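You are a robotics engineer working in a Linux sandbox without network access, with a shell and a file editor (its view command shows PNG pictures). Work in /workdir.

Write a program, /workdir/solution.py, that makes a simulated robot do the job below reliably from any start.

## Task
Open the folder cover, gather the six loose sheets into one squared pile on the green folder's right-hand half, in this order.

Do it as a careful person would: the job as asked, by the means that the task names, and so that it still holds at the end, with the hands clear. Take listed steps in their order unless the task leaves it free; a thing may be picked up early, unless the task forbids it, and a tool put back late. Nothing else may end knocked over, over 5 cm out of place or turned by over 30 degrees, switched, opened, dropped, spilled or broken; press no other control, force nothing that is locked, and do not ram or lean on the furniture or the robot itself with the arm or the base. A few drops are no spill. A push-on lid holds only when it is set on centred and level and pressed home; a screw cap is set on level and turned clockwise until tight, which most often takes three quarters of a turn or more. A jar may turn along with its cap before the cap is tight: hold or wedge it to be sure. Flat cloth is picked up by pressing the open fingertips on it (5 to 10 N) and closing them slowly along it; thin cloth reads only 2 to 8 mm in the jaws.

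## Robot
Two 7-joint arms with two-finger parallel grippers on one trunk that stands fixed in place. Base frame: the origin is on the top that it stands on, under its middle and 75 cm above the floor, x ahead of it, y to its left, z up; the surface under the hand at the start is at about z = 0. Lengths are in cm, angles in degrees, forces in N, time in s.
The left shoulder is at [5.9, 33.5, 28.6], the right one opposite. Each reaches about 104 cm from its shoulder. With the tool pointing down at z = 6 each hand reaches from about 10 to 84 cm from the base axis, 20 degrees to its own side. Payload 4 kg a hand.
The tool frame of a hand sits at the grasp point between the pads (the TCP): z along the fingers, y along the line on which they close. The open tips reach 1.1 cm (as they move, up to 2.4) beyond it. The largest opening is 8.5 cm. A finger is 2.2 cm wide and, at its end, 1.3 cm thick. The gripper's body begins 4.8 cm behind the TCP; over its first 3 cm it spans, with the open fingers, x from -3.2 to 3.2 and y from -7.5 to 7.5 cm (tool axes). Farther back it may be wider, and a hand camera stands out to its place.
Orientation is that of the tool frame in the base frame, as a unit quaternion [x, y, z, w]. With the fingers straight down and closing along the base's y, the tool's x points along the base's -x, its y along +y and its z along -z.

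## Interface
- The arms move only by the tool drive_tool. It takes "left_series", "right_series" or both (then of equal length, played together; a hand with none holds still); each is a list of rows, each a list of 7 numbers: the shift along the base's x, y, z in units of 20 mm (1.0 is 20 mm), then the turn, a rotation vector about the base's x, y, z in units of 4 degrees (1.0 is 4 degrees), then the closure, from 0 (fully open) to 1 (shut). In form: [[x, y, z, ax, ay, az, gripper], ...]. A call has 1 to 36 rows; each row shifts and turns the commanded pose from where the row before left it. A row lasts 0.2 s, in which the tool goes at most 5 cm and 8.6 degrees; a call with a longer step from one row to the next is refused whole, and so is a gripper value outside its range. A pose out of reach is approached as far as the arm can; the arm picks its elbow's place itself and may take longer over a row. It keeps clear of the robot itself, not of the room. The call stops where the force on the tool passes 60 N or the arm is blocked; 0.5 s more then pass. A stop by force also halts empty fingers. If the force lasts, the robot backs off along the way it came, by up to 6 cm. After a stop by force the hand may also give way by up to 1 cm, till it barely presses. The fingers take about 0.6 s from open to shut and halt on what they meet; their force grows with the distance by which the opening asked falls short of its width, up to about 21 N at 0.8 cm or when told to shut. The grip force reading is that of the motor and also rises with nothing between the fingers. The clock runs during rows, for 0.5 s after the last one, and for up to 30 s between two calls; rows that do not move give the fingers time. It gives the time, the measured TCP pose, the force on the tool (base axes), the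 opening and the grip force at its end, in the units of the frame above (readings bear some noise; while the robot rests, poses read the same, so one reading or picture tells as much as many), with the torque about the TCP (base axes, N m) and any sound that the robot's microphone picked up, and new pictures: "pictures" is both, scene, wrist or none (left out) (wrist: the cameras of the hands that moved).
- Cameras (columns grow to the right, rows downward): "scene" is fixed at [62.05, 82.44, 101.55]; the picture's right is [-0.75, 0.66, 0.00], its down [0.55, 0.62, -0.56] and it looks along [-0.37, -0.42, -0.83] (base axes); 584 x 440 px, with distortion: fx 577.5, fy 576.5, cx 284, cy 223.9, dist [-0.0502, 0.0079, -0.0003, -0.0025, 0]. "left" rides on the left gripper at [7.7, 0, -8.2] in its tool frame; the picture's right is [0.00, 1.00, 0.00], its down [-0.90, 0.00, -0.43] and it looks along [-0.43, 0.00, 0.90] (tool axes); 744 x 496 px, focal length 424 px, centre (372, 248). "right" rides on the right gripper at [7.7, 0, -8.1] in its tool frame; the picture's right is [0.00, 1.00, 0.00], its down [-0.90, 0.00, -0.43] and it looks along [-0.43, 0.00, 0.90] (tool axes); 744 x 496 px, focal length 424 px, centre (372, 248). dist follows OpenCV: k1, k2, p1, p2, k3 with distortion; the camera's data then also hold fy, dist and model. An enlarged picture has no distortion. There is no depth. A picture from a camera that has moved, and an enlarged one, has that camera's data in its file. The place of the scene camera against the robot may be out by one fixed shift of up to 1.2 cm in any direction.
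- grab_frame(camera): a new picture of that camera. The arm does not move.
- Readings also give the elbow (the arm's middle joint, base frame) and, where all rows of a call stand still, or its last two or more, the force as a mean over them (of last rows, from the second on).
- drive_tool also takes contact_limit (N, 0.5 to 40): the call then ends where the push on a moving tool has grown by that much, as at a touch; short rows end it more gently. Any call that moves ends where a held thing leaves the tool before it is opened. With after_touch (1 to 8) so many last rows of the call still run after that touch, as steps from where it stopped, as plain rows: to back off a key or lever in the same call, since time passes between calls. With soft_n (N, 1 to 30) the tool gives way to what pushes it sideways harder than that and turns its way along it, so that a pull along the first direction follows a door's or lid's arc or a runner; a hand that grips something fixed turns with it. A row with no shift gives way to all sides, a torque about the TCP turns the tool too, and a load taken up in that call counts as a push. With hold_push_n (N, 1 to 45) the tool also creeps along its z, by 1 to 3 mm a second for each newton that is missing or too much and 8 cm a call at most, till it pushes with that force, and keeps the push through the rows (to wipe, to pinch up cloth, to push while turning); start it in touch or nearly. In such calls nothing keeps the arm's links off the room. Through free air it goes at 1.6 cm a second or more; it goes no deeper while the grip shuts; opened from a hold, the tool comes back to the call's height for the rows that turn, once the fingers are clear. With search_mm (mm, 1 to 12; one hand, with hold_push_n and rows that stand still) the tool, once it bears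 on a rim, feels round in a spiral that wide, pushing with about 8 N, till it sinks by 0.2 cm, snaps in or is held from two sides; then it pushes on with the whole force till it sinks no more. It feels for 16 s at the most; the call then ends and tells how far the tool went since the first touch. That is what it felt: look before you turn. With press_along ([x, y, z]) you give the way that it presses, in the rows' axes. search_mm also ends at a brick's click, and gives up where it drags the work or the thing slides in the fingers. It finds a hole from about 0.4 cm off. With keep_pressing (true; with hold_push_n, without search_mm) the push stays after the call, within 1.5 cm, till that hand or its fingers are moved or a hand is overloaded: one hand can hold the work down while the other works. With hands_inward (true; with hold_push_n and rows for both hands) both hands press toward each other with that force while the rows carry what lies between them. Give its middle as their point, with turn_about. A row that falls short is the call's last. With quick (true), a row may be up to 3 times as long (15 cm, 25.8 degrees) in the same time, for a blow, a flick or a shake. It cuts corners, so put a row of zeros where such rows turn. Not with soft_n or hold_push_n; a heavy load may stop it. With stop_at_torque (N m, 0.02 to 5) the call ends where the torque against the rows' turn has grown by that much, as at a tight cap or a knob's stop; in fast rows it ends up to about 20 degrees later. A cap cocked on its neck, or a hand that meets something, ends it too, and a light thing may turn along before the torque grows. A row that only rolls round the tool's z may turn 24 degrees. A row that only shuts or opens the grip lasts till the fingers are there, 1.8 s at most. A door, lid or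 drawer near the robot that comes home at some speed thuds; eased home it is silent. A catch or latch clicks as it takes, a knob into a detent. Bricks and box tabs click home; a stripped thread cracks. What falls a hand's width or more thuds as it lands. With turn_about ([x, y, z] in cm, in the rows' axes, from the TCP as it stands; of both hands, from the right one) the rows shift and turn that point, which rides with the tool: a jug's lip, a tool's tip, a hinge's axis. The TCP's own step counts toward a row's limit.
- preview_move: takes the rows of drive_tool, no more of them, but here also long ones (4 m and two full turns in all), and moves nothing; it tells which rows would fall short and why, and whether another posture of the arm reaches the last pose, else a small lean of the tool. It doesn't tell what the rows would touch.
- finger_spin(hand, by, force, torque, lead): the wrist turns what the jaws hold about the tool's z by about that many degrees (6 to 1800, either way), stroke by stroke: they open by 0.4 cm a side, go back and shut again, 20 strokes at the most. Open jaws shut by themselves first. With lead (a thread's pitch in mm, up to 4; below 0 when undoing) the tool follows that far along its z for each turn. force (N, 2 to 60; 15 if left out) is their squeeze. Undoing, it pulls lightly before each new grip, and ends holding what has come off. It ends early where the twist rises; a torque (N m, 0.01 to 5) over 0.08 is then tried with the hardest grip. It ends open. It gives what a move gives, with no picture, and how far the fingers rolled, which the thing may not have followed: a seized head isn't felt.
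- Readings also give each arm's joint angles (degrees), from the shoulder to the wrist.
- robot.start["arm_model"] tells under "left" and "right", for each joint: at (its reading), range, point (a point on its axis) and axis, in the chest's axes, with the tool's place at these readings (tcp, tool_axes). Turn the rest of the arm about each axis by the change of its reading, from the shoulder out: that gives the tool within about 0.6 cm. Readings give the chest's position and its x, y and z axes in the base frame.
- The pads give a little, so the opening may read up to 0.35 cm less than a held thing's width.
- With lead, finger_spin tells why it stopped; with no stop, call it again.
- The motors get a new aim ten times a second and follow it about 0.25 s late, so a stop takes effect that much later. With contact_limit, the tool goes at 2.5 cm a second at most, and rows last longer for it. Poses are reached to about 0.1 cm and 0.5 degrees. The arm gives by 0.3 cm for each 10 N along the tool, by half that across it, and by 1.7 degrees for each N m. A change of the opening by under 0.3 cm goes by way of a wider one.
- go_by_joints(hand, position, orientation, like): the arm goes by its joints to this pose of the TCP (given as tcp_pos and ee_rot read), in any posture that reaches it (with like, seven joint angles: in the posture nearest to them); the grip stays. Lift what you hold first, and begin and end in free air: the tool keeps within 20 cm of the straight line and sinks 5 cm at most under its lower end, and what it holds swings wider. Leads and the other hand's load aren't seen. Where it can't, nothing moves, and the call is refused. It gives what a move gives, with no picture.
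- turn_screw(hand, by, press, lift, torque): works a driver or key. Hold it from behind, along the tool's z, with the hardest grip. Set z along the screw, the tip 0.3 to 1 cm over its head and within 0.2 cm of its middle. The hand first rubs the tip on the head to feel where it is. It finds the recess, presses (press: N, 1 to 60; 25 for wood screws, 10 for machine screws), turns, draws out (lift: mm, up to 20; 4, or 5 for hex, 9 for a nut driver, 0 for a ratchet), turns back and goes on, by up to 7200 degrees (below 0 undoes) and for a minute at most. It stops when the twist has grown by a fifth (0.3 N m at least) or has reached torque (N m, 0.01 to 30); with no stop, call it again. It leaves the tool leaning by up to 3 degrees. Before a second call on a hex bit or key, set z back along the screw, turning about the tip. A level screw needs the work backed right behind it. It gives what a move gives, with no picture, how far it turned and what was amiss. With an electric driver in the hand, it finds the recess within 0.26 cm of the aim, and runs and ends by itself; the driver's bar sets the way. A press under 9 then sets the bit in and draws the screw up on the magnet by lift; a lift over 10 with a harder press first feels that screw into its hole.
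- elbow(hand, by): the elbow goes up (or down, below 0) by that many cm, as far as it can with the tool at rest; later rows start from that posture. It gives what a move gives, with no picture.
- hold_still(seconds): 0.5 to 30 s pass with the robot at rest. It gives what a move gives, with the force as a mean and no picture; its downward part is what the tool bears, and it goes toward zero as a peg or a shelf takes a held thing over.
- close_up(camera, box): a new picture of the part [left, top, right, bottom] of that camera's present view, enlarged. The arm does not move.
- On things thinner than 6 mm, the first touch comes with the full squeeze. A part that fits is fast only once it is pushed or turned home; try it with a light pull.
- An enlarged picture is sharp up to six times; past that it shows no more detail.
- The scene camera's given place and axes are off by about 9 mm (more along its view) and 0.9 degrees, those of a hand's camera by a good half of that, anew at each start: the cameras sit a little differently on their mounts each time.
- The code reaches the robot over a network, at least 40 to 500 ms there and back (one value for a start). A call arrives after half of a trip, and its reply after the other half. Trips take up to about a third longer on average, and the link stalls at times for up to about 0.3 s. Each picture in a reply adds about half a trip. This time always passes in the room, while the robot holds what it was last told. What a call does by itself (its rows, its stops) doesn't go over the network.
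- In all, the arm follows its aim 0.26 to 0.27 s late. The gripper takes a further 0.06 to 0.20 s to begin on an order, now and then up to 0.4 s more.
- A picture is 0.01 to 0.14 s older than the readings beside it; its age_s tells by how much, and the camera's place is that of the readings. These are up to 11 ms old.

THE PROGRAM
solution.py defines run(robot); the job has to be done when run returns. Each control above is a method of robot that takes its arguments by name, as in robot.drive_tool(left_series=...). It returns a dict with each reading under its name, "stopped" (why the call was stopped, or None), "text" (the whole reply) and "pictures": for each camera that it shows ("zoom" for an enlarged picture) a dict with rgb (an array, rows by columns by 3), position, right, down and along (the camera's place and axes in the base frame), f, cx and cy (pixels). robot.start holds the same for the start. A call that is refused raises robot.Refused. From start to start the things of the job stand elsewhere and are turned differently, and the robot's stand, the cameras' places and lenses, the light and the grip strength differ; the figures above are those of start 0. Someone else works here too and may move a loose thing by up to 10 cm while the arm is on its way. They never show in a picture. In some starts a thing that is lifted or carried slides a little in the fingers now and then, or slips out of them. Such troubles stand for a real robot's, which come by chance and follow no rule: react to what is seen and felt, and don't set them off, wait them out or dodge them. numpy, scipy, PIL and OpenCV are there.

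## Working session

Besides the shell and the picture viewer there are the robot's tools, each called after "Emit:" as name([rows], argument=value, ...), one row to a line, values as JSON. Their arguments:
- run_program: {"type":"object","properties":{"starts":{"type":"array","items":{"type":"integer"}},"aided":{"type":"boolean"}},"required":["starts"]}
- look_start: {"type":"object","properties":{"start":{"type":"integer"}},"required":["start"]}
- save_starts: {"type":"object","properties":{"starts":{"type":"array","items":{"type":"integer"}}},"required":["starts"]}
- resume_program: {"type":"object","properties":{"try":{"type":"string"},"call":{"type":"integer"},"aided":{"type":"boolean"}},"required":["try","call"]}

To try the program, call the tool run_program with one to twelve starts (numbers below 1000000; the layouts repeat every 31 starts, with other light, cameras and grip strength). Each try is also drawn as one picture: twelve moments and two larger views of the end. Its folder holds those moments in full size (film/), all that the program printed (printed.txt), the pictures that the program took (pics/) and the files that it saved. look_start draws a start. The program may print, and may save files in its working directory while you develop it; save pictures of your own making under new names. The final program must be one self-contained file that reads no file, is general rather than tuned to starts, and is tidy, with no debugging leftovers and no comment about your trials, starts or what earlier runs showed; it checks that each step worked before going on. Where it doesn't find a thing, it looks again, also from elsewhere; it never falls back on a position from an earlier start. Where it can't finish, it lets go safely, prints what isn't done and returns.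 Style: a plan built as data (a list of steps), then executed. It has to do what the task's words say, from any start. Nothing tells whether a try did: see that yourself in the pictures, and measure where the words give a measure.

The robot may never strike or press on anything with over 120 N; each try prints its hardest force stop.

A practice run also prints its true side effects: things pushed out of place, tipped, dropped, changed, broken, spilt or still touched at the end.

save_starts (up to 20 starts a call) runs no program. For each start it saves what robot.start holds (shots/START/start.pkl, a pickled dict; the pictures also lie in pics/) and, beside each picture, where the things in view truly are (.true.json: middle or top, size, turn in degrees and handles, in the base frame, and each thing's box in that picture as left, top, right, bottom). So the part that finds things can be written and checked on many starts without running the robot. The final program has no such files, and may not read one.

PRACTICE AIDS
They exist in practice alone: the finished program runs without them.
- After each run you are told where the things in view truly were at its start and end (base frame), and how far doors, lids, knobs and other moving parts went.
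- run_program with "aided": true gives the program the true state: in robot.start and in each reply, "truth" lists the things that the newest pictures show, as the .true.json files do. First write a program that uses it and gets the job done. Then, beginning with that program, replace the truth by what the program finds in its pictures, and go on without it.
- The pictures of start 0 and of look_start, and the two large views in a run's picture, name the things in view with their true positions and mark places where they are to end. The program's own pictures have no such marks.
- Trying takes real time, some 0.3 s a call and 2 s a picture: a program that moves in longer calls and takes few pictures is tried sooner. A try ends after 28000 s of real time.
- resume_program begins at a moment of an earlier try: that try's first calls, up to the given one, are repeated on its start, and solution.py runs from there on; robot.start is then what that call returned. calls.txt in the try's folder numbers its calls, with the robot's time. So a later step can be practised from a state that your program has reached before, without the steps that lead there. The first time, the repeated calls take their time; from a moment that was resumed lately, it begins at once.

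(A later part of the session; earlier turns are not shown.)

```bash
cd /workdir; cat dev/work.py; cat dev/truth_eyes.py
```

```text
SHEET = np.array([29.7, 21.0])
FOLDER = np.array([30.8, 24.5])     # along the spine, across it
FOLDER_YAW = -80.0                  # from spine to free edge, once the folder is in its place
PILE_Y, BASE_Y, TURN_Y = 7.0, 40.0, 42.5
UPRIGHT = dict(lean=0, roll=0)
SIDES = ((L, 1), (R, -1))
P = dict(force=12, over=0.1, lean=2, carry='fences', slow=1, turn=4)


class Job:
    def __init__(self, robot):
        self.arms = Arms(robot)
        self.eyes = Eyes(self.arms)
        self.work_x = None

    # ---- small moves
    def swing_elbow(self, goal):
        """Swings the right elbow inwards, clear of what stands beside the right shoulder."""
        for _ in range(3):
            angle, height = self.arms.swivel(R)
            if abs(angle - goal) < 5:
                return
            by = height * (np.cos(np.radians(goal)) - np.cos(np.radians(angle)))
            self.arms.last = self.arms.robot.elbow(hand=R, by=float(by))

    def rise(self, z=8):
        self.arms.move(*[[dict(z=max(z, self.arms.aim[hand][2]))] for hand in (L, R)])

    def land(self, spots, grip=0.0, surface=0.0, force=4, lean=0):
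        """Sets the fingertips of each hand down at its (place, yaw) and lets them bear on the surface."""
        z = tip(grip) + surface
        self.arms.move(**{hand: [dict(z=max(self.arms.aim[hand][2], 6)),
                                 dict(at=[*place, 6], yaw=yaw, grip=grip, roll=0, lean=lean * (1 if hand == L else -1)),
                                 dict(z=z + 0.8), dict(z=z + 0.25, rows=2)]
                          for hand, (place, yaw) in spots.items()})
        self.arms.move(**{hand: [dict(rows=5)] for hand in spots}, hold_push_n=force, press_along=DOWN)

    def slide(self, force, **ways):
        self.arms.move(**ways, hold_push_n=force, press_along=DOWN)

    # ---- making room
    def sweep(self):
        points = self.eyes.paper()
        low, high = points.min(0), points.max(0)
        middle = (low + high) / 2
        if self.work_x is None:
            self.work_x = float(np.clip(middle[0] - 8, 31.5, 35))
        ends = {hand: self.eyes.paper_end(side, middle[0]) for hand, side in SIDES}
        goal = np.array([self.work_x + 1.5, PILE_Y - 1])
        self.arms.move([dict(at=[*ends[L], 22], yaw=-90, **UPRIGHT)], [dict(at=[30, 10, 26], yaw=-90, **UPRIGHT)])
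        self.swing_elbow(55)
        self.land({hand: (ends[hand], -90) for hand in ends}, surface=0.1)
        shift = {hand: np.array([goal[0] - middle[0], goal[1] + side * 9 - ends[hand][1]]) for hand, side in SIDES}
        rows = int(max(np.linalg.norm(s) for s in shift.values()) / 1.2) + 2
        self.slide(3, **{hand: [dict(by=shift[hand], rows=rows)] for hand in shift})
        self.rise()
        shp(self.arms, 'swept')

    def drag_folder(self, centre, goal):
        out = centre - SHOULDER[L][:2]
        spot = centre + out / np.linalg.norm(out) * np.clip(27 - np.linalg.norm(out), 0, 9)
        self.land({L: (spot, -90)}, surface=0.45)
        self.slide(5, left=[dict(by=goal - centre, rows=int(np.linalg.norm(goal - centre) / 1.5) + 2)])
        self.rise()

    def turn_folder(self, centre, yaw, by):
        """Both hands press on opposite corners and carry them round, as far as the arms reach."""
        way = np.sign(by)
        options = []
        for start in np.arange(28, 113, 2.0):
            off = np.radians(wrap(start - yaw - 90, 180))
            radius = 1 / max(np.cos(off) / 13.6, abs(np.sin(off)) / 10.4)
            stroke = min(abs(by), 42 - way * (start - 70))
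            if radius > 13.4:
                options.append((round(stroke / 8), radius, start, stroke))
        _, radius, start, stroke = max(options)
        self.land({hand: (centre + side * radius * unit(start), -90) for hand, side in SIDES}, grip=1, surface=0.45, force=P['turn'])
        angles = np.linspace(start, start + way * stroke, int(stroke / 4) + 2)[1:]
        self.slide(P['turn'], **{hand: [dict(at=centre + side * radius * unit(a)) for a in angles] for hand, side in SIDES})
        self.rise()
        fol(self.arms, 'turned from %.0f by %.0f r %.1f' % (yaw, way * stroke, radius))

    def place_folder(self):
        for _ in range(14):
            centre, yaw = self.eyes.folder()
            by = wrap(FOLDER_YAW - yaw)
            goal = np.array([self.work_x, TURN_Y if abs(by) > 4 else BASE_Y])
            if np.linalg.norm(goal - centre) > 1.5:
                self.drag_folder(centre, goal)
            elif abs(by) > 4:
                self.turn_folder(centre, yaw, by)
            else:
                return

    # ---- the cover
    def open_cover(self, tilt=10):
        arms = self.arms
        centre, yaw = self.eyes.folder()
        out, along = unit(yaw), unit(yaw + 90)
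        hinge = centre - out * FOLDER[1] / 2
        grip, near, far = 0.5, -6, 8

        def arc(offset, radius, angle):
            return np.array([*(hinge + along * offset + out * radius * unit(angle)[0]), 0.3 + radius * unit(angle)[1]])

        def lifter(point, tilt, **more):
            return toe(point, yaw, tilt, grip, -1, **more)

        def receiver(radius, angle, grip):
            return dict(at=arc(far, radius, angle), yaw=yaw - 90, grip=grip, roll=np.interp(angle, [70, 90, 150], [20, 0, -32]))

        edge = hinge + out * 25.8 + along * near
        arms.one(R, [dict(z=12), dict(at=[24, 16, 12], grip=grip)])
        self.swing_elbow(50)
        arms.one(R, [lifter([*edge, 6], tilt)])
        self.swing_elbow(50)
        self.land({L: (hinge - out * 2.3 + along * (near + 2), yaw)}, force=5)
        arms.one(L, [dict(rows=2)], hold_push_n=5, keep_pressing=True)
        hinge = hinge - out * 1.2
        arms.one(R, [lifter([*edge, 0.8], tilt), lifter([*edge, 0.3], tilt, rows=2)])
        self.slide(2, right=[dict(rows=5), dict(by=-out * 3.0, rows=14), dict(rows=2)])
        fol(arms, 'in')
        arms.one(R, [dict(by=[*(-out * 0.1), 1.0], rows=6), dict(rows=2)])
        fol(arms, 'up')
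        if arms.force(R)[:2] @ out < 1.5:
            arms.resync(L)
            arms.move([dict(by=[*-out, 6])], [dict(by=[*(out * 2), 5]), dict(roll=0)])
            return False
        point = arms.place(R) + arms.turn(R).apply([0, -gap(grip) / 2, tip(grip)])
        arms.one(R, [lifter(point + [*(-out * 0.2), 0.5], 35, rows=6), lifter(arc(near, 23, 5), 45, rows=6),
                     lifter(arc(near, 22.5, 15), 45, rows=3)])
        arms.resync(L)
        arms.one(L, [dict(by=[*-out, 3]), dict(at=[*(hinge - out * 6 + along * far), 20]),
                     dict(at=[*(hinge - out * 2 + along * far), 34], yaw=yaw - 90, grip=0.3)])
        arms.one(R, [lifter(arc(near, 22.2, angle), 45) for angle in range(20, 71, 5)])
        arms.one(L, [receiver(31, 70, 0.3), receiver(23.5, 70, 0.3), receiver(23.5, 70, 0.55), dict(rows=2)])
        arms.one(R, [dict(by=[*(out * 3.5), 3.5]), dict(at=[24, 16, 20], roll=0, yaw=-90)])
        arms.one(L, [receiver(23.5, angle, 0.55) for angle in range(75, 156, 5)]
                 + [toe(arc(far, 22.8, angle), yaw + 180, 32, 0.55, -1) for angle in (163, 168, 172, 175, 177, 178.5)])
        arms.one(L, [dict(by=-out * 2.3, rows=6), dict(by=[0, 0, 6], roll=-10), dict(z=15, roll=0)])
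        fol(arms, 'open')
        return True

    # ---- squaring
    def fences(self, centre, axis, half, grip=0.0):
        self.land({hand: (centre + side * unit(axis) * (half + 1.1), axis + 180) for hand, side in SIDES},
                  grip=grip, force=6, lean=P['lean'])

    def close_in(self, centre, axis, half, force=None):
        travel = max(np.linalg.norm(self.arms.place(hand)[:2] - centre - side * unit(axis) * (half + 1.1)) for hand, side in SIDES)
        self.slide(force or P['force'], **{hand: [dict(), dict(at=centre + side * unit(axis) * (half + 1.1), rows=int(travel / 0.5) + 2), dict(rows=2)]
                                  for hand, side in SIDES})

    def spread(self, centre, axis, half):
        """Opens the fingers of both fences along a circle: this turns each sheet square to them."""
        grips = np.linspace(0.6, 0, 11)
        reach = np.sqrt((half - P['over']) ** 2 + 5.07 ** 2 - np.array([gap(g) / 2 + 0.8 for g in grips]) ** 2)
        self.close_in(centre, axis, reach[0])
        self.slide(P['force'], **{hand: [dict(at=centre + side * unit(axis) * (r + 1.1), by=[0, 0, tip(g) - tip(before)], grip=g, rows=P['slow'])
                                         for before, g, r in zip(grips, grips[1:], reach[1:])] + [dict(rows=2)]
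                                  for hand, side in SIDES})

    def let_go(self, axis, by=1.0):
        self.slide(4, **{hand: [dict(by=side * unit(axis) * by, rows=4)] for hand, side in SIDES})
        self.arms.move([dict(z=6)], [dict(z=6)])

    def square(self):
        points = self.eyes.paper()
        low, high = points.min(0), points.max(0)
        centre, half = (low + high) / 2, (high - low) / 2
        self.arms.move([dict(at=[centre[0], centre[1] + 16, 12], yaw=-90, **UPRIGHT)], [dict(at=[26, 8, 12], yaw=-90, **UPRIGHT)])
        self.swing_elbow(45)
        self.fences(centre, 90, half[1] + 1.2)
        centre = np.array([centre[0], PILE_Y])
        self.close_in(centre, 90, 12.2, 6); shp(self.arms, 'y plain')
        self.let_go(90)
        for axis, size, start, gather in ((90, 10.5, 13.2, None), (0, 14.85, half[0] + 2.5, 16), (90, 10.5, 14.5, None)):
            if gather:
                self.fences(centre, axis, start)
                self.close_in(centre, axis, gather, 6); shp(self.arms, 'x plain')
                self.let_go(axis)
                start = gather + 1.2
            self.fences(centre, axis, start, 0.6)
            self.spread(centre, axis, size); shp(self.arms, 'spread %d' % axis)
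            self.let_go(axis)
        for axis, size in ((0, 14.85), (90, 10.5)):
            self.fences(centre, axis, size + 3.2)
            self.close_in(centre, axis, size - P['over']); shp(self.arms, 'plain %d' % axis)
            self.let_go(axis)
        shp(self.arms, 'free')
        self.pile = centre

    # ---- onto the folder
    def transfer(self):
        arms = self.arms
        centre, yaw = self.eyes.base()
        out, along = unit(yaw), unit(yaw + 90)
        corner = centre + out * FOLDER[1] / 2 - along * FOLDER[0] / 2
        entry = corner + [SHEET[0] / 2 - 4, -SHEET[1] / 2]
        self.fences(self.pile, 0, 16.5)
        self.close_in(self.pile, 0, 14.4); rel(arms, 'arched')
        for shift, tag in ((-1.5, 'near'), (3.5, 'entered')):
            self.close_in(entry + [0, shift], 0, 14.4, 5); rel(arms, tag)
        self.let_go(0, 1.4); rel(arms, 'flat')
        self.land({L: (centre - out * 16.5 + along * 3, yaw)}, surface=0.1, force=8)
        arms.one(L, [dict(rows=2)], hold_push_n=8, keep_pressing=True)
        pile, angle = entry + [0, 3.5], 0
        for i in range(2):
            def spot(c, a):
                return c - unit(a) * 3 - unit(a + 90) * 7.5
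            self.land({R: (spot(pile, angle), angle - 90)}, surface=0.4)
            rows = int(np.linalg.norm(centre - pile) / 0.8) + 2
            self.slide(3, right=[dict(), dict(at=spot(centre, yaw + 90), yaw=yaw, rows=rows), dict()])
            arms.one(R, [dict(z=6)]); rel(arms, 'dragged')
            break
        arms.resync(L)
        arms.move([dict(z=20)], [dict(z=10), dict(at=[24, 12, 25])]); rel(arms, 'end')
class Eyes:
    def __init__(s,arms): s.b=arms
    def folder(s): return folderpose(s.b)
    def base(s): return folderpose(s.b)
    def paper(s):
        see(s.b); cs=[t['corners'] for t in papers(s.b)]
        if len(cs)<6:
            see(s.b,R); c2=[t['corners'] for t in papers(s.b)]; cs+=c2
        m=np.zeros((400,640),np.uint8)
        for c in cs: cv2.fillConvexPoly(m,np.round((np.array(c)[:,1::-1]+[60,0])*4).astype(np.int32),1)
        s.m=m; return np.argwhere(m)/4-[0,60]
    def paper_end(s,side,x):
        p=np.argwhere(cv2.erode(s.m,np.ones((52,22),np.uint8)))/4-[0,60]
        return p[np.argmax(side*p[:,1]-0.4*abs(p[:,0]-x))]
```

```bash
cd /workdir; cat dev/kin.py dev/fake.py dev/check.py dev/aid.py; cat solution.py
```

```text
import pickle,numpy as np
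exec(open('/workdir/dev/motion.py').read())
M={R:{'at': [51.72, 24.74, 2.9, 60.34, -1.22, 94.87, 130.78],'point': [[6.0, -33.0, -12.83], [6.42, -33.33, 0.0], [12.38, -26.82, 19.11], [17.35, -19.49, 38.2], [30.44, -3.35, 39.99], [37.32, 4.65, 40.9], [37.32, 4.68, 24.16]], 'axis': [[0.0, 0.0, 1.0], [-0.785, 0.6195, 0.0], [-0.2593, -0.3285, -0.9082], [-0.7556, 0.6547, -0.0211], [-0.651, -0.7542, -0.0863], [-0.757, 0.6534, 0.0001], [-0.0008, -0.0011, 1.0]], 'tcp': [37.33, 4.7, 9.95], 'tool_axes': [[-1.0, 0.0004, -0.0008], [0.0004, 1.0, 0.0011], [0.0008, 0.0011, -1.0]]}}
M[L]=dict(at=M[R]['at'],point=np.array(M[R]['point'])*[1,-1,1],axis=np.array(M[R]['axis'])*[-1,1,-1],tcp=np.array(M[R]['tcp'])*[1,-1,1],tool_axes=np.diag([-1.,1,-1]))
CH=np.array([0,0,28.55])
def fk(h,q):
    m=M[h]; Rr=Rot.identity(); t=np.zeros(3); P=[];A=[]
    for pt,ax,at,qq in zip(np.array(m['point']),np.array(m['axis']),m['at'],q):
        P.append(Rr.apply(pt)+t+CH); A.append(Rr.apply(ax)); r=Rot.from_rotvec(ax/np.linalg.norm(ax)*np.radians(qq-at))
        t=Rr.apply(pt-r.apply(pt))+t; Rr=Rr*r
    return Rr.apply(m['tcp'])+t+CH,Rr*Rot.from_matrix(np.array(m['tool_axes']).T),np.array(P),np.array(A)
def ik(h,q,p,r,w=np.ones(7),it=3):
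    q=np.array(q,float)
    for _ in range(it):
        p0,r0,P,A=fk(h,q); J=np.vstack([np.cross(A,p0-P).T/100,A.T]); e=np.r_[(p-p0)/100,(r*r0.inv()).as_rotvec()]
        q+=np.degrees(w*(J.T@np.linalg.solve(J*w@J.T+1e-5*np.eye(6),e)))
    return q
def path(h,q,a,b,w=np.ones(7)):
    n=int(max(np.linalg.norm((b-a)[:3])/1.5,np.linalg.norm((b-a)[3:6])/4))+1; out=[]
    for c in np.linspace(a,b,n+1)[1:]: q=ik(h,q,c[:3],orient(*c[3:6]),w,2); out.append(q)
    return out
if __name__=='__main__':
    np.set_printoptions(precision=1,suppress=True,linewidth=200)
    seq=[([37.33,4.67,38.55,0],[51.7,24.7,2.9,60.3,-1.2,94.9,130.8]),([33,10,36,-90],[68.1,27.6,19.2,61.6,-8.7,92.2,38.7]),None,([33,10,36,-90],[89.2,36.5,67.2,62.7,-33.8,99.5,57.0]),
    ([38,0,10,-90],[81.3,45.8,57.9,101.9,-45.1,59.0,84.3]),([38,-5,5,-270],[86.2,68.6,84.5,111.6,-71.8,77.4,-67.7]),([20,9,5,0],[97.2,42.9,39.0,108.0,-38.7,42.8,143.8]),([20,9,5,-180],[105.5,48.7,54.2,108.1,-51.1,51.5,-25.8]),([33,20,5,0],[67.5,52.7,8.8,72.5,-8.6,55.1,122.9]),([27,26,8,8],[73.9,54.8,7.9,61.9,-7.0,63.6,121.7]),([33,30,5,-270],[82.5,72.6,57.0,43.4,-53.8,81.9,-137.1]),([38,-5,5,-270],[77.8,49.7,59.0,112.2,-55.8,52.5,-79.1]),([38,-5,5,-90],[49.6,37.2,12.7,110.5,-14.0,33.7,62.6]),([25,0,30,-90],[72.4,10.4,14.9,96.6,-2.7,73.3,33.3])]
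    for s,e in zip(seq,seq[1:]):
        if s and e: print(e[0],path(R,s[1],np.r_[s[0],0,0],np.r_[e[0],0,0])[-1],np.array(e[1]))
import sys
exec(open('/workdir/dev/kin.py').read().split("if __name__")[0])
LIM=np.array([[-175,175],[-126,126],[-175,175],[2,145],[-175,175],[-117,117],[-175,175]])
def boxd(p,c,yaw,half,z0,z1):
    d=p[:,:2]-c; q=np.c_[abs(d@unit(yaw))-half[0],abs(d@unit(yaw+90))-half[1],np.maximum(z0-p[:,2],p[:,2]-z1)]
BOX={'rmon':((42,-24.7),-3.4,(26.8,1.3),9.3,42),'rstand':((43.2,-26.9),-3,(11.8,8.9),0,1.3),'lmon':((63.7,65.4),93.3,(25.2,1.3),9.3,42),'lstand':((67.3,66),93,(11.8,8.9),0,1.3),'tower':((74.6,-10),88,(16.6,4.6),0,34),'keyb':((73,28),90,(22,7),0,4.5),'mouse':((66.8,49),57,(6,3.2),0,3.6)}
def spheres(h,q):
    p,r,Pj,A=fk(h,q); S=SHOULDER[h]; E=Pj[3]; W=Pj[5]
    pts=[np.linspace(S,E,12),np.linspace(E,W,9),np.linspace(W,p+r.apply([0,0,-12]),6),p+r.apply([[0,y,-6.5] for y in (-4.5,0,4.5)]),p+r.apply([[7.7,0,-8.2]]),p+r.apply([[0,4.7,0],[0,-4.7,0]])]
    rad=[5,4.6,4.6,3.2,3.0,1.1]; names=['upper','fore','wrist','body','cam','tip']
    return np.vstack(pts),np.concatenate([[a]*len(x) for a,x in zip(rad,pts)]),sum([[a]*len(x) for a,x in zip(names,pts)],[])
class Fake:
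    def __init__(s,off,start):
        s.off=np.array(off); s.q={}; s.cmd={}; s.g={L:0,R:0}; s.t=0; s.worst={}; s.tag='start'; s.calls=0; s.sw=[]
        for h in (L,R):
            q=np.array(start[h+'_joint angles'],float); s.q[h]=ik(h,q,np.array(start[h+'_tcp_pos']),Rot.from_quat(start[h+'_ee_rot']),it=6); s.cmd[h]=[np.array(start[h+'_tcp_pos']),Rot.from_quat(start[h+'_ee_rot'])]
        s.start=s.read()
    def read(s,stopped=None):
        o=dict(stopped=stopped,text='',time_s=s.t)
        for h in (L,R):
            p,r,Pj,A=fk(h,s.q[h]); o.update({h+'_tcp_pos':p,h+'_ee_rot':r.as_quat(),h+'_joint angles':s.q[h],h+'_elbow':Pj[3],h+'_opening':gap(s.g[h]),h+'_contact_force':[1,-5,0]})
        return o
    def note(s,k,v,info=''):
        k=(s.tag,k)
        if v<s.worst.get(k,(99,))[0]: s.worst[k]=(round(float(v),1),info)
    def check(s,hands):
        SP={h:spheres(h,s.q[h]) for h in (L,R)}
        for h in hands:
            p,r,n=SP[h]; info=np.round(s.cmd[h][0]).tolist()
            for name,(c,yaw,half,z0,z1) in BOX.items():
                d=boxd(p,np.array(c)+s.off,yaw,half,z0,z1)-r; i=d.argmin(); s.note(h[0]+' '+name,d[i],(n[i],info))
            d=np.linalg.norm(p[:,:2],axis=1)-2.5-r; i=d.argmin(); s.note(h[0]+' pole',d[i],(n[i],info))
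            for hh in (L,R):
                d=(np.linalg.norm(np.c_[p[:,:2]-SHOULDER[hh][:2],np.maximum(p[:,2]-30,0)],axis=1)-5-r)[21:]; i=d.argmin(); s.note(h[0]+' column',d[i],(n[21+i],info))
            m=np.minimum(s.q[h]-LIM[:,0],LIM[:,1]-s.q[h]); m[3]=min(145-s.q[h][3],s.q[h][3]-20); s.note(h[0]+' joint',m.min()-2,(m.argmin()+1,round(s.q[h][m.argmin()]),info))
            s.note(h[0]+' ikerr',5-10*np.linalg.norm(fk(h,s.q[h])[0]-s.cmd[h][0]),info)
        d=np.linalg.norm(SP[L][0][:,None]-SP[R][0],axis=2)-SP[L][1][:,None]-SP[R][1]; i,j=np.unravel_index(d.argmin(),d.shape); s.note('arms',d[i,j],(SP[L][2][i],SP[R][2][j],np.round(s.cmd[L][0]).tolist(),np.round(s.cmd[R][0]).tolist()))
    def drive_tool(s,left_series=None,right_series=None,**k):
        ser={h:x for h,x in ((L,left_series),(R,right_series)) if x}; n=len(list(ser.values())[0]); assert n<=36
        for i in range(n):
            for h,rows in ser.items():
                r=np.array(rows[i]); assert np.linalg.norm(r[:3])<=2.5 and np.linalg.norm(r[3:6])<=2.15,r
                for _ in range(2):
                    s.cmd[h]=[s.cmd[h][0]+r[:3],Rot.from_rotvec(r[3:6]*2,degrees=True)*s.cmd[h][1]]; s.q[h]=ik(h,s.q[h],*s.cmd[h],it=2)
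                s.g[h]=r[6]
            s.check(ser)
        s.t+=0.2*n+0.7; s.calls+=1
        return s.read()
    def elbow(s,hand,by):
        h=hand; z1=fk(h,s.q[h])[2][3][2]+by
        for _ in range(200):
            p0,r0,Pj,A=fk(h,s.q[h]); J=np.vstack([np.cross(A,p0-Pj).T/100,A.T]); n=np.linalg.svd(J)[2][-1]
            dz=fk(h,s.q[h]+n*0.5)[2][3][2]-Pj[3][2]; 
            if (z1-Pj[3][2])*by<=0: break
            s.q[h]=ik(h,s.q[h]+n*1.5*np.sign(dz*by),*s.cmd[h],it=1); s.check([h])
        s.t+=2; s.calls+=1
        return s.read()
    def hold_still(s,seconds): return s.read()
    def report(s,lim=3):
        for k,v in s.worst.items():
            if v[0]<lim: print('  ',k,v)
        print('   time',round(s.t),'calls',s.calls)
exec(open('/workdir/dev/fake.py').read()); sys.path.insert(0,'/workdir/dev'); from tab import truth
exec(open('/workdir/dev/truth_eyes.py').read()); TE=Eyes
exec(open('/workdir/dev/work.py').read())
def shp(*a): pass
fol=rel=shp
B=[t['corners'] for t in truth(0) if t['name']=='sheet of paper']
class Eyes(TE):
    def folder(s): return s.f
    base=folder
    def paper(s):
        m=np.zeros((400,640),np.uint8)
        for c in s.cs: cv2.fillConvexPoly(m,np.round((np.array(c)[:,1::-1]+[60,0])*4).astype(np.int32),1)
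        s.m=m; return np.argwhere(m)/4-[0,60]
def offset(s): return (0,0) if s in (0,25) else (5,-20) if s in (15,26) else (-5,-20) if s==28 else (0,-20) if s in (6,9,10,13,16,19,27) else (5,5)
for s in map(int,sys.argv[1:]):
    off=offset(s); f=Fake(off,pickle.load(open('/workdir/shots/%d/start.pkl'%s,'rb'))); j=Job(f); e=j.eyes; print('start',s,off)
    g=[t for t in truth(s) if t['name']=='green folder'][0]; e.f=(np.array(g['centre'][:2]),g['yaw']); e.cs=np.array(B)+[*off,0]
    d0,t0=j.drag_folder,j.turn_folder
    def drag(c,goal): d0(c,goal); e.f=(goal,e.f[1])
    def fol(a,tag):
        if tag.startswith('turned'): e.f=(e.f[0],e.f[1]+float(tag.split()[4]))
    j.drag_folder=drag
    for name in ('sweep','place_folder','open_cover','square','transfer'):
        f.tag=name; getattr(j,name)(); print('   %s sw %.0f t %.0f'%(name,j.arms.swivel(R)[0],f.t),end=';')
        if name=='sweep': e.cs=[np.array([[-21,-15,0],[21,-15,0],[21,15,0],[-21,15,0]])+[j.work_x+1.5,PILE_Y-1,0]]
    print(); f.report()
import builtins,fcntl,time
_LOG=[None]
def print(*a,**k):
    if _LOG[0] is None: builtins.print(*a,**k)
    else:
        with open(_LOG[0],'a') as f: builtins.print(*a,**k,file=f)
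def ticket(name='counter'):
    with open('/workdir/dev/'+name,'a+') as f:
        fcntl.flock(f,fcntl.LOCK_EX); f.seek(0); n=len(f.read()); f.write('x')
    return n
def setlog(k): builtins.print('log',k); _LOG[0]='/workdir/dev/log%s.txt'%k; open(_LOG[0],'w').close()
np.set_printoptions(precision=2,suppress=True,linewidth=200)
KNOWN={}
def T(b,name): return KNOWN[name]
def see(b,cam='scene'):
    o=b.robot.grab_frame(camera=cam); b.truth=o.get('truth') or []
    for t in b.truth: KNOWN[t['name']]=t
    return o['pictures'][cam]
def sheetpose(t):
    c=np.array(t['corners'])[:,:2]; e=[c[1]-c[0]+c[2]-c[3],c[2]-c[1]+c[3]-c[0]]; e=max(e,key=np.linalg.norm)
    return c.mean(0),wrap(heading(e),180)
def papers(b): return [t for t in b.truth if t['name']=='sheet of paper']
def shp(b,tag):
    see(b); print(tag,'t%.0f'%b.last['time_s'],' '.join('(%.2f %.2f a%.1f z%.1f)'%(*sheetpose(t)[0],sheetpose(t)[1],t['top_z']) for t in papers(b)))
def fol(b,tag):
    see(b); c=T(b,'folder cover'); f=T(b,'green folder'); print(tag,'t%.0f'%b.last['time_s'],'cover',c['now'],'base',f['centre'][:2],f['yaw'],f['tilt'],'FL',b.force(L),'FR',b.force(R))
def rel(b,tag):
    see(b); f=T(b,'green folder'); c0=np.array(f['centre'][:2]); a=unit(f['yaw']+90); v=unit(f['yaw']+180); o=[]
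    for t in papers(b):
        c,al=sheetpose(t); o.append('(%.2f %.2f a%.1f z%.1f-%.1f)'%((c-c0)@a,(c-c0)@v,(al-f['yaw'])%180-90,np.array(t['corners'])[:,2].min(),t['top_z']))
    print(tag,'t%.0f'%b.last['time_s'],'F',f['centre'][:2],f['yaw'],' '.join(o))
def allcorners(b): return np.array([t['corners'] for t in papers(b)])[...,:2].reshape(-1,2)
def extent(b,na):
    see(b); C=allcorners(b); n=unit(na); t=unit(na+90); u=C@n; v=C@t
    return n*(u.max()+u.min())/2+t*(v.max()+v.min())/2,np.ptp(u)
def pilepose(b):
    see(b); P=[sheetpose(t) for t in papers(b)]
    return np.mean([p[0] for p in P],0),np.mean([p[1] for p in P])
def folderpose(b):
    see(b); f=T(b,'green folder'); return np.array(f['centre'][:2]),f['yaw']
def elb(b,tag): print(tag,'R',b.place(R),'yaw %.0f'%b.aim[R][3],'elbow',b.last['right_elbow'],'az %.0f'%b.bearing(R,b.last['right_elbow']),'sw %.0f'%b.swivel(R)[0],b.last['right_joint angles'])
for _f in ('motion','aid','skills'): exec(open('/workdir/dev/%s.py'%_f).read())
def run(robot):
    b=Arms(robot); c,y=folderpose(b)
    if abs(y+82)<2:
        k=ticket(); setlog(k); print(b.aim,b.last['left_joint angles'])
        c=gatherC(b)
        for tilt,g in [(10,0.5),(10,0.75)]:
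            if open_cover(b,tilt,g): break
        else: return
        b.move([D(at=[40,30,15],yaw=-90)],[D(at=[40,-15,15],yaw=-90)])
        square(b,c,(38,6)); transfer(b,k)
    elif abs(y-90)<2:
        setlog(4); gatherC(b,-8); c,y=folderpose(b); drag(b,L,c,-90,np.array([33,34])-c,5); fol(b,'dragged')
        for r,by,f,g in ((10.5,60,5,1),(10.5,60,12,1),(10.5,-40,3,1),(9,40,5,1),(7.5,40,5,1)): turn2(b,r,by,f,grip=g)
    else:
        setlog(5); elb(b,'start'); b.move([D(at=[38,50,25],yaw=-90)],[D(at=[33,10,36],yaw=-90)]); elb(b,'turned'); swing(b,45)
        for p,yaw in (([38,0,10],-90),([38,-5,5],-270),([20,9,5],0),([20,9,5],-180),([33,20,5],0),([27,26,8],8),([33,30,5],-270),([38,-5,5],-270),([38,-5,5],-90)):
            b.one(R,[D(at=p,yaw=yaw)]); elb(b,'row')
        b.one(R,[D(at=[25,0,30])]); elb(b,'park')
        drag(b,L,[42,-4],-90,[0,10]); shp(b,'dragged')
```

View /workdir/start0/pics/000_scene.png

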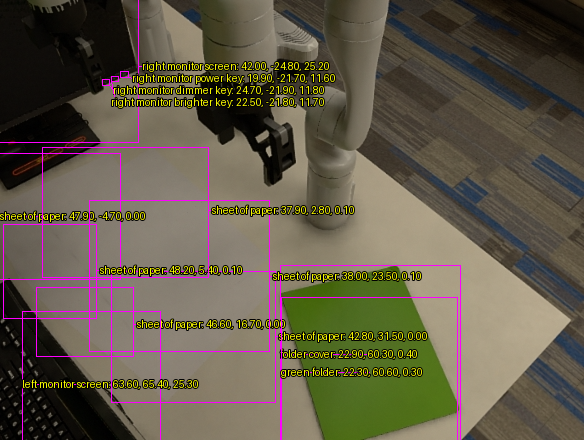

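```bash
cd /workdir; ls runs | tail -30; ls shots/0 shots/0/pics; cat shots/0/pics/000_scene.true.json | head -c 3500; cat dev/tab.py; cat dev/mont.py
```

```text
011_start28
011_start9
012_start0
012_start9
013_start27
013_start28
013_start9
014_start0
014_start13
014_start25
014_start27
014_start9
015_start10
015_start27
015_start28
015_start9
016_start27
017_start27
018_start27
018_start9
019_start120
019_start27
019_start58
019_start89
020_start0
020_start120
020_start27
020_start58
020_start89
020_start9
shots/0:
pics
start.pkl

shots/0/pics:
000_left.json
000_left.png
000_left.true.json
000_right.json
000_right.png
000_right.true.json
000_scene.json
000_scene.png
000_scene.true.json
{"time_s": 0.0, "things": [{"name": "folder cover", "centre": [22.9, 60.3, 0.4], "handles": [[11.7, 65.8, 0.4]], "moves": "turns", "axis": [0.44, 0.9, 0.0], "pivot": [33.3, 55.2, 0.3], "now": -0.3, "shut_open": [0.0, 180.0], "box": [280, 265, 460, 449]}, {"name": "sheet of paper", "centre": [42.8, 31.5, 0.0], "corners": [[59.2, 23.6, 0.0], [55.7, 44.3, 0.0], [26.4, 39.4, 0.0], [29.9, 18.7, 0.0]], "top_z": 0.1, "box": [111, 271, 275, 402]}, {"name": "sheet of paper", "centre": [46.6, 16.7, 0.0], "corners": [[63.3, 9.5, 0.0], [58.9, 30.0, 0.0], [29.9, 23.9, 0.1], [34.3, 3.3, 0.0]], "top_z": 0.1, "box": [36, 287, 133, 356]}, {"name": "sheet of paper", "centre": [47.9, -4.7, 0.0], "corners": [[63.9, 3.9, 0.0], [34.4, 7.5, 0.1], [31.9, -13.3, 0.1], [61.4, -16.9, 0.0]], "top_z": 0.1, "box": [-13, 153, 120, 279]}, {"name": "sheet of paper", "centre": [48.2, 5.4, 0.1], "corners": [[63.5, -4.5, 0.1], [62.6, 16.5, 0.1], [32.9, 15.2, 0.1], [33.8, -5.7, 0.1]], "top_z": 0.1, "box": [3, 224, 96, 318]}, {"name": "sheet of paper", "centre": [38.0, 23.5, 0.1], "corners": [[53.2, 13.5, 0.2], [52.5, 34.5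, 0.1], [22.8, 33.5, 0.0], [23.5, 12.5, 0.0]], "top_z": 0.2, "box": [89, 200, 269, 351]}, {"name": "sheet of paper", "centre": [37.9, 2.8, 0.1], "corners": [[53.2, -7.0, 0.1], [52.3, 13.9, 0.2], [22.6, 12.6, 0.0], [23.5, -8.3, 0.0]], "top_z": 0.2, "box": [42, 147, 208, 277]}, {"name": "green folder", "centre": [22.3, 60.6, 0.3], "size": [24.5, 30.8, 0.5], "yaw": 154.0, "tilt": 0, "foot_top_z": [0.0, 0.5], "box": [281, 297, 457, 450]}, {"name": "right monitor screen", "centre": [42.0, -24.8, 25.2], "handles": [[68.2, -25.4, 26.9], [15.9, -22.3, 25.4]], "moves": "turns", "axis": [-0.06, -1.0, 0.0], "pivot": [42.0, -24.9, 26.2], "now": 1.6, "shut_open": [0.0, 12.0], "box": [-23, -9, 138, 142]}, {"name": "right monitor dimmer key", "centre": [24.7, -21.9, 11.8], "handles": [[24.7, -21.8, 11.8]], "moves": "slides", "axis": [-0.06, -1.0, 0.0], "now": -0.0, "shut_open": [0.0, 0.2], "box": [102, 79, 109, 85]}, {"name": "right monitor brighter key", "centre": [22.5, -21.8, 11.7], "handles": [[22.5, -21.7, 11.7]], "moves": "slides", "axis": [-0.06, -1.0, 0.0], "now": -0.0, "shut_open": [0.0, 0.2], "box": [111, 76, 118, 81]}, {"name": "right monitor power key", "centre": [19.9, -21.7, 11.6], "handles": [[19.9, -21.5, 11.6]], "moves": "slides", "axis": [-0.06, -1.0, 0.0], "now": -0.0, "shut_open": [0.0, 0.2], "box": [120, 71, 128, 77]}, {"name": "left monitor screen", "centre": [63.6, 65.4, 25.3], "handles": [[61.2, 90.0, 26.4], [64.0, 40.7, 26.4]], "moves": "turns", "axis": [1.0, 0.06, -0.03], "pivot": [63.7, 65.4, 26.3], "now": 0.0, "shut_open": [0.0, 12.0], "box": [22, 311, 160, 457]}]}import json,pickle,numpy as np
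def truth(s):
    out={}
    for c in ('scene','left','right'):
        d=json.load(open(f'shots/{s}/pics/000_{c}.true.json'))
        for t in d['things']:
            out[(t['name'],tuple(t['centre']))]=t
    return list(out.values())
if __name__=='__main__':
  for s in range(31):
    d=pickle.load(open(f'shots/{s}/start.pkl','rb'))
    print('==',s,'L',d['left_tcp_pos'],'R',d['right_tcp_pos'],'scene',d['pictures']['scene']['position'],d['pictures']['scene']['f'],d['pictures']['left']['f'],d['pictures']['left']['rgb'].shape)
    for t in truth(s):
        if t['name']=='sheet of paper':
            c=np.array(t['corners']); e=[c[1]-c[0],c[2]-c[1]]; e=max(e,key=np.linalg.norm)
            print('   sheet',t['centre'],round((np.degrees(np.arctan2(e[1],e[0]))+90)%180-90,1),t['top_z'])
        elif 'folder' in t['name']: print('  ',{k:v for k,v in t.items() if k not in('box','moves','shut_open')})
        elif 'key' not in t['name'] and 'joint' not in t['name'] and 'slide' not in t['name']: print('  ',t['name'],t['centre'])
import sys
from PIL import Image, ImageDraw
def mont(files,out,cols=2,w=744,gain=1.0):
    ims=[Image.open(f).convert('RGB') for f in files]
    h=int(w*ims[0].height/ims[0].width)
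    rows=(len(ims)+cols-1)//cols
    M=Image.new('RGB',(w*cols,h*rows))
    for i,im in enumerate(ims):
        s=min(w/im.width,h/im.height)
        im=im.resize((int(im.width*s),int(im.height*s)),Image.LANCZOS).point(lambda v:min(255,int(v*gain)))
        ImageDraw.Draw(im).text((3,3),files[i].split('/')[-1],fill=(255,255,0))
        M.paste(im,((i%cols)*w,(i//cols)*h))
    M.save(out)
if __name__=='__main__':
    mont(sys.argv[4:],'/workdir/dev/v.png',int(sys.argv[1]),int(sys.argv[2]),float(sys.argv[3]))
```

```bash
cd /workdir; grep -n "^def \|^    def " dev/lib1.py dev/lib0.py dev/skills.py dev/plan.py; ls runs | head -40; for r in 001 002 003 004 005 006; do for d in runs/${r}_*; do echo == $d; head -c 900 $d/printed.txt; done; done
```

```text
dev/lib1.py:4:def U(a): a=np.radians(a); return np.array([np.cos(a),np.sin(a)])
dev/lib1.py:5:def ang(v): return float(np.degrees(np.arctan2(v[1],v[0])))
dev/lib1.py:6:def down(yaw=0.0, lean=0.0, roll=0.0):
dev/lib1.py:8:def unwrap(h,p,yaw):
dev/lib1.py:10:def ticket():
dev/lib1.py:16:    def __init__(s,robot):
dev/lib1.py:21:    def pos(s,h): return np.array(s.last[h+'_tcp_pos'],float)
dev/lib1.py:22:    def rot(s,h): return Rot.from_quat(s.last[h+'_ee_rot'])
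dev/lib1.py:23:    def force(s,h): return np.array(s.last.get(h+'_mean force',s.last[h+'_contact_force']),float)
dev/lib1.py:24:    def show(s,h,tag=''):
dev/lib1.py:27:    def rows(s,h,way,step=4.0,turn=8.0,sync=True):
dev/lib1.py:44:    def play(s,h,rows,**kw):
dev/lib1.py:50:    def path(s,h,way,step=4.0,turn=8.0,sync=True,**kw): return s.play(h,s.rows(h,way,step,turn,sync),**kw)
dev/lib1.py:51:    def go(s,h,**w): return s.path(h,[w])
dev/lib1.py:52:    def touch(s,h,z,lim=2,n=6): return s.path(h,[dict(z=z,n=n)],contact_limit=lim)
dev/lib1.py:53:    def pic(s,cam):
dev/lib1.py:55:def proj(p,P):
dev/lib1.py:58:def zoom_at(robot,cam,p,P,k=6):
dev/lib1.py:63:def sheetpose(t):
dev/lib1.py:66:def sheets(tr,tag=''):
dev/lib1.py:72:def folder(tr,tag=''):
dev/lib1.py:78:def tipz(g): return np.interp(g,[0,.25,.5,.75,1],[1.05,1.78,2.22,2.42,2.42])
dev/lib1.py:81:def print(*a,**k):
dev/lib1.py:85:def begin():
dev/lib1.py:87:def gap(g): return float(np.interp(g,[0,.25,.5,.75,1],[8.53,6.51,4.39,2.24,0.0]))
dev/lib1.py:88:def toe(P,na,tilt,g,side=1,**k):
dev/lib1.py:92:def park(b): b.go('right',p=[25,-10,52])
dev/lib1.py:94:def _p2(s,h,way,step=4.0,turn=8.0,sync=None,**kw):
dev/lib1.py:101:def drag(b,h,p,yaw,d,f=3):
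dev/lib1.py:104:def _p3(s,h,way,step=4.0,turn=8.0,sync=None,**kw):
dev/lib1.py:111:def fence(b,h,p,na,dist,f=2,yawflip=False,speed=1.0):
dev/lib1.py:115:def allcorners(tr): return np.array([t['corners'] for t in tr if t['name']=='sheet of paper'])
dev/lib1.py:116:def both(b,wl,wr,**kw):
dev/lib1.py:127:def T(tr,name): return [t for t in tr if t['name']==name][0]
dev/lib1.py:128:def cover_of(tr):
dev/lib1.py:131:def setlog(k): _LOG[0]='/workdir/dev/log%d.txt'%k; open(_LOG[0],'w').close()
dev/lib1.py:132:def st(b,tag,h='left'):
dev/lib1.py:136:def shp(b,tag):
dev/lib1.py:142:def fk(model,q):
dev/lib1.py:149:def clamp(b,c,na,gap0):
dev/lib1.py:153:def jog(b,na,gapto,amp,cyc,share=0.5):
dev/lib1.py:156:def unclamp(b,na):
dev/lib1.py:158:def extent(b,na):
dev/lib1.py:161:def pilepose(b):
dev/lib1.py:164:def corners(b,c,a,sg,g,m0,plan):
dev/lib1.py:167:    def at(m): return u*sg*(14.85+m)+v*(10.5+m)-out*(gap(g)/2-1.1)
dev/lib1.py:178:def place(b,c,na,half,g):
dev/lib1.py:182:def spread(b,c,na,half,g0,over,f=5,dg=0.06,tag='spread'):
dev/lib1.py:188:def back(b,na,d=1.0,z=5):
dev/lib1.py:190:def fol(b,tag):
dev/lib1.py:192:def arc(p,n,a,u,r,phi): return np.array([*(p+a*u+n*r*np.cos(np.radians(phi))),0.3+r*np.sin(np.radians(phi))])
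dev/lib1.py:193:def open_cover(b,tilt=10,g=0.5,over=0.4):
dev/lib1.py:207:    def mid(r,f,t,g): return dict(p=arc(p,n,a,9,r,f),yaw=na-90,roll=t,g=g)
dev/lib1.py:214:def press2(b,c,al,half=11,off=-4.5):
dev/lib1.py:216:def hold_folder(b,q,yaw):
dev/lib1.py:218:def rel(b,tag):
dev/lib0.py:3:def down(yaw=0.0, lean=0.0, roll=0.0):
dev/lib0.py:7:    def __init__(s,robot):
dev/lib0.py:9:    def pos(s,h): return np.array(s.last[h+'_tcp_pos'],float)
dev/lib0.py:10:    def rot(s,h): return Rot.from_quat(s.last[h+'_ee_rot'])
dev/lib0.py:11:    def force(s,h): return np.array(s.last[h+'_contact_force'],float)
dev/lib0.py:12:    def show(s,h,tag=''):
dev/lib0.py:15:    def rows(s,h,way,step=4.0,turn=8.0,p=None,r=None):
dev/lib0.py:26:    def play(s,h,rows,**kw):
dev/lib0.py:33:    def go(s,h,p=None,r=None,g=None,n=1,step=4.0,turn=8.0,**kw):
dev/lib0.py:35:    def path(s,h,way,step=4.0,turn=8.0,**kw):
dev/lib0.py:37:    def pic(s,cam):
dev/lib0.py:39:def proj(p,P):
dev/lib0.py:42:def zoom_at(robot,cam,p,P,k=6):
dev/lib0.py:46:def sheets(tr,tag=''):
dev/lib0.py:49:def folder(tr,tag=''):
dev/skills.py:3:def drag(b,h,p,yaw,d,f=3):
dev/skills.py:6:def place(b,c,na,half,g):
dev/skills.py:10:def spread(b,c,na,half,g0=0.6,over=0.1,f=5,dg=0.06):
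dev/skills.py:15:def back(b,na,d=1.0,z=5):
dev/skills.py:17:def arc(p,n,a,u,r,phi): return np.array([*(p+a*u+n*r*np.cos(np.radians(phi))),0.3+r*np.sin(np.radians(phi))])
dev/skills.py:18:def open_cover(b,tilt=10,g=0.5,over=0.4,u=-6,ul=9):
dev/skills.py:30:    def mid(r,f,t,g,**k): return D(at=arc(p,n,a,ul,r,f),yaw=na-90,roll=t,grip=g,**k)
dev/skills.py:37:def square(b,c,to):
dev/skills.py:44:def press2(c,al,half=11,off=-4.5): return [c+unit(al)*s*half+unit(al+90)*off for s in (1,-1)]
dev/skills.py:45:def hold_folder(b,q,yaw):
dev/skills.py:47:def transfer(b,k):
dev/skills.py:52:    def carry(poses,tag):
dev/skills.py:58:    def lift(): b.move([D(z=8)],[D(z=8)]); rel(b,'lifted')
dev/skills.py:59:    def fence_to(v1):
dev/skills.py:65:    def pdrag(off,parts):
dev/skills.py:82:def gatherC(b,to=0):
dev/skills.py:88:def turn2(b,r,by,f,mid=65,grip=1):
dev/skills.py:94:def swing(b,goal=45):
dev/plan.py:5:def px(P): P=np.asarray(P)[...,:2]; return np.stack([(100-P[...,1])*S,(80-P[...,0])*S],-1).round().astype(np.int32)
dev/plan.py:25:def top(p,S=5):
002_start1
004_start0
005_start0
006_start0
007_start0
007_start31
007_start62
007_start93
008_start0
008_start124
008_start31
008_start62
008_start93
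009_start0
009_start31
009_start62
009_start93
010_start0
010_start27
010_start31
010_start62
011_start0
011_start28
011_start9
012_start0
012_start9
013_start27
013_start28
013_start9
014_start0
014_start13
014_start25
014_start27
014_start9
015_start10
015_start27
015_start28
015_start9
016_start27
017_start27
== runs/001_*
== runs/002_start1
== runs/003_*
== runs/004_start0
dict_keys(['stopped', 'text', 'time_s', 'left_tcp_pos', 'left_ee_rot', 'left_contact_force', 'left_ft_torque', 'left_opening', 'left_grasp_force', 'left_joint angles', 'left_elbow', 'right_tcp_pos', 'right_ee_rot', 'right_contact_force', 'right_ft_torque', 'right_opening', 'right_grasp_force', 'right_joint angles', 'right_elbow', 'chest position', 'chest axes', 'truth', 'pictures', 'arm_model'])
{'left': {'at': [-15.68, -2.53, 5.09, 78.66, 0.23, 103.85, -159.17], 'range': [[-175.0, 175.0], [-126.0, 126.0], [-175.0, 175.0], [2.0, 145.0], [-175.0, 175.0], [-117.0, 117.0], [-175.0, 175.0]], 'point': [[6.0, 33.0, -12.83], [5.85, 33.52, 0.0], [4.79, 33.88, 21.02], [4.12, 33.03, 42.04], [23.26, 39.63, 47.04], [32.88, 43.27, 49.57], [32.89, 43.25, 32.83]], 'axis': [[0.0, 0.0, -1.0], [-0.2702, 0.9628, 0.0], [-0.0425, -0.0119, 0.999], [-0.3545, 0.9351, -0.0039], [0.9075, 0.345, 0.2395], [-0.3554,== runs/005_start0
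 left t 4.6 p [8.01, 58.07, 5.78] q [0.225, 0.974, -0.003, 0.0] F [0.3, 0.2, -0.1] T [0.05, -0.03, 0.03] open 8.53 gf 0.1 stop None
 left t 8.4 p [10.17, 62.34, 8.17] q [0.809, 0.504, -0.257, 0.161] F [-0.5, 0.4, -0.7] T [0.02, 0.02, 0.0] open 8.53 gf 0.0 stop None
 left t 9.5 p [7.81, 57.96, 3.74] q [0.809, 0.506, -0.254, 0.161] F [-0.1, 0.2, -0.7] T [0.01, 0.01, 0.02] open 8.53 gf 0.2 stop None
 left t 16.4 p [6.86, 66.06, 3.68] q [0.211, 0.916, -0.075, 0.333] F [-1.6, 0.1, -0.5] T [-0.02, 0.01, -0.01] open 8.53 gf 0.0 stop None
 left t 18.5 p [6.95, 54.84, 3.33] q [0.212, 0.916, -0.077, 0.333] F [0.3, -0.7, -0.3] T [-0.02, 0.03, -0.01] open 8.53 gf 0.0 stop None
== runs/006_start0
 left t 9.9 p [35.93, 24.24, 2.49] q [0.0, 1.0, 0.0, 0.0] F [-0.5, 0.8, 0.9] T [-0.01, 0.03, -0.01] open 8.53 gf 0.1 stop None
touch left t 11.8 p [35.93, 24.13, 1.17] q [-0.001, 1.0, 0.0, 0.0] F [-0.3, -0.1, 0.1] T [-0.03, 0.01, 0.01] open 8.53 gf 0.0 stop stopped in row 6 (left hand): the force on the tool changed by as much as was asked; the commanded pose now lies on the row's line, as far along as the tool got
pinch 0.00 left t 13.5 p [35.91, 24.1, 1.16] q [-0.001, 1.0, 0.0, 0.0] F [-0.4, 0.2, 6.4] T [0.04, 0.01, -0.03] open 8.57 gf 0.1 stop None
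     [42.8, 31.5, 0.0] [[59.2, 23.6, 0.0], [55.7, 44.3, 0.0], [26.4, 39.4, 0.0], [29.9, 18.7, 0.0]] 0.1
     [46.6, 16.7, 0.0] [[63.3, 9.5, 0.0], [59.0, 30.0, 0.0], [29.9, 23.9, 0.1], [34.3, 3.3, 0.0]] 0.1
     [47.9, -4.7, 0.0] [[63.9, 3.9, 0.0], [34.5, 7.5, 0.1], [31.9, -13.3, 0.1], [61.4, -17.0, 0.0]] 0.1
     [48.2, 5.4, 0.1] [[63.5, -4head: cannot open 'runs/001_*/printed.txt' for reading: No such file or directory
head: cannot open 'runs/002_start1/printed.txt' for reading: No such file or directory
head: cannot open 'runs/003_*/printed.txt' for reading: No such file or directory
```

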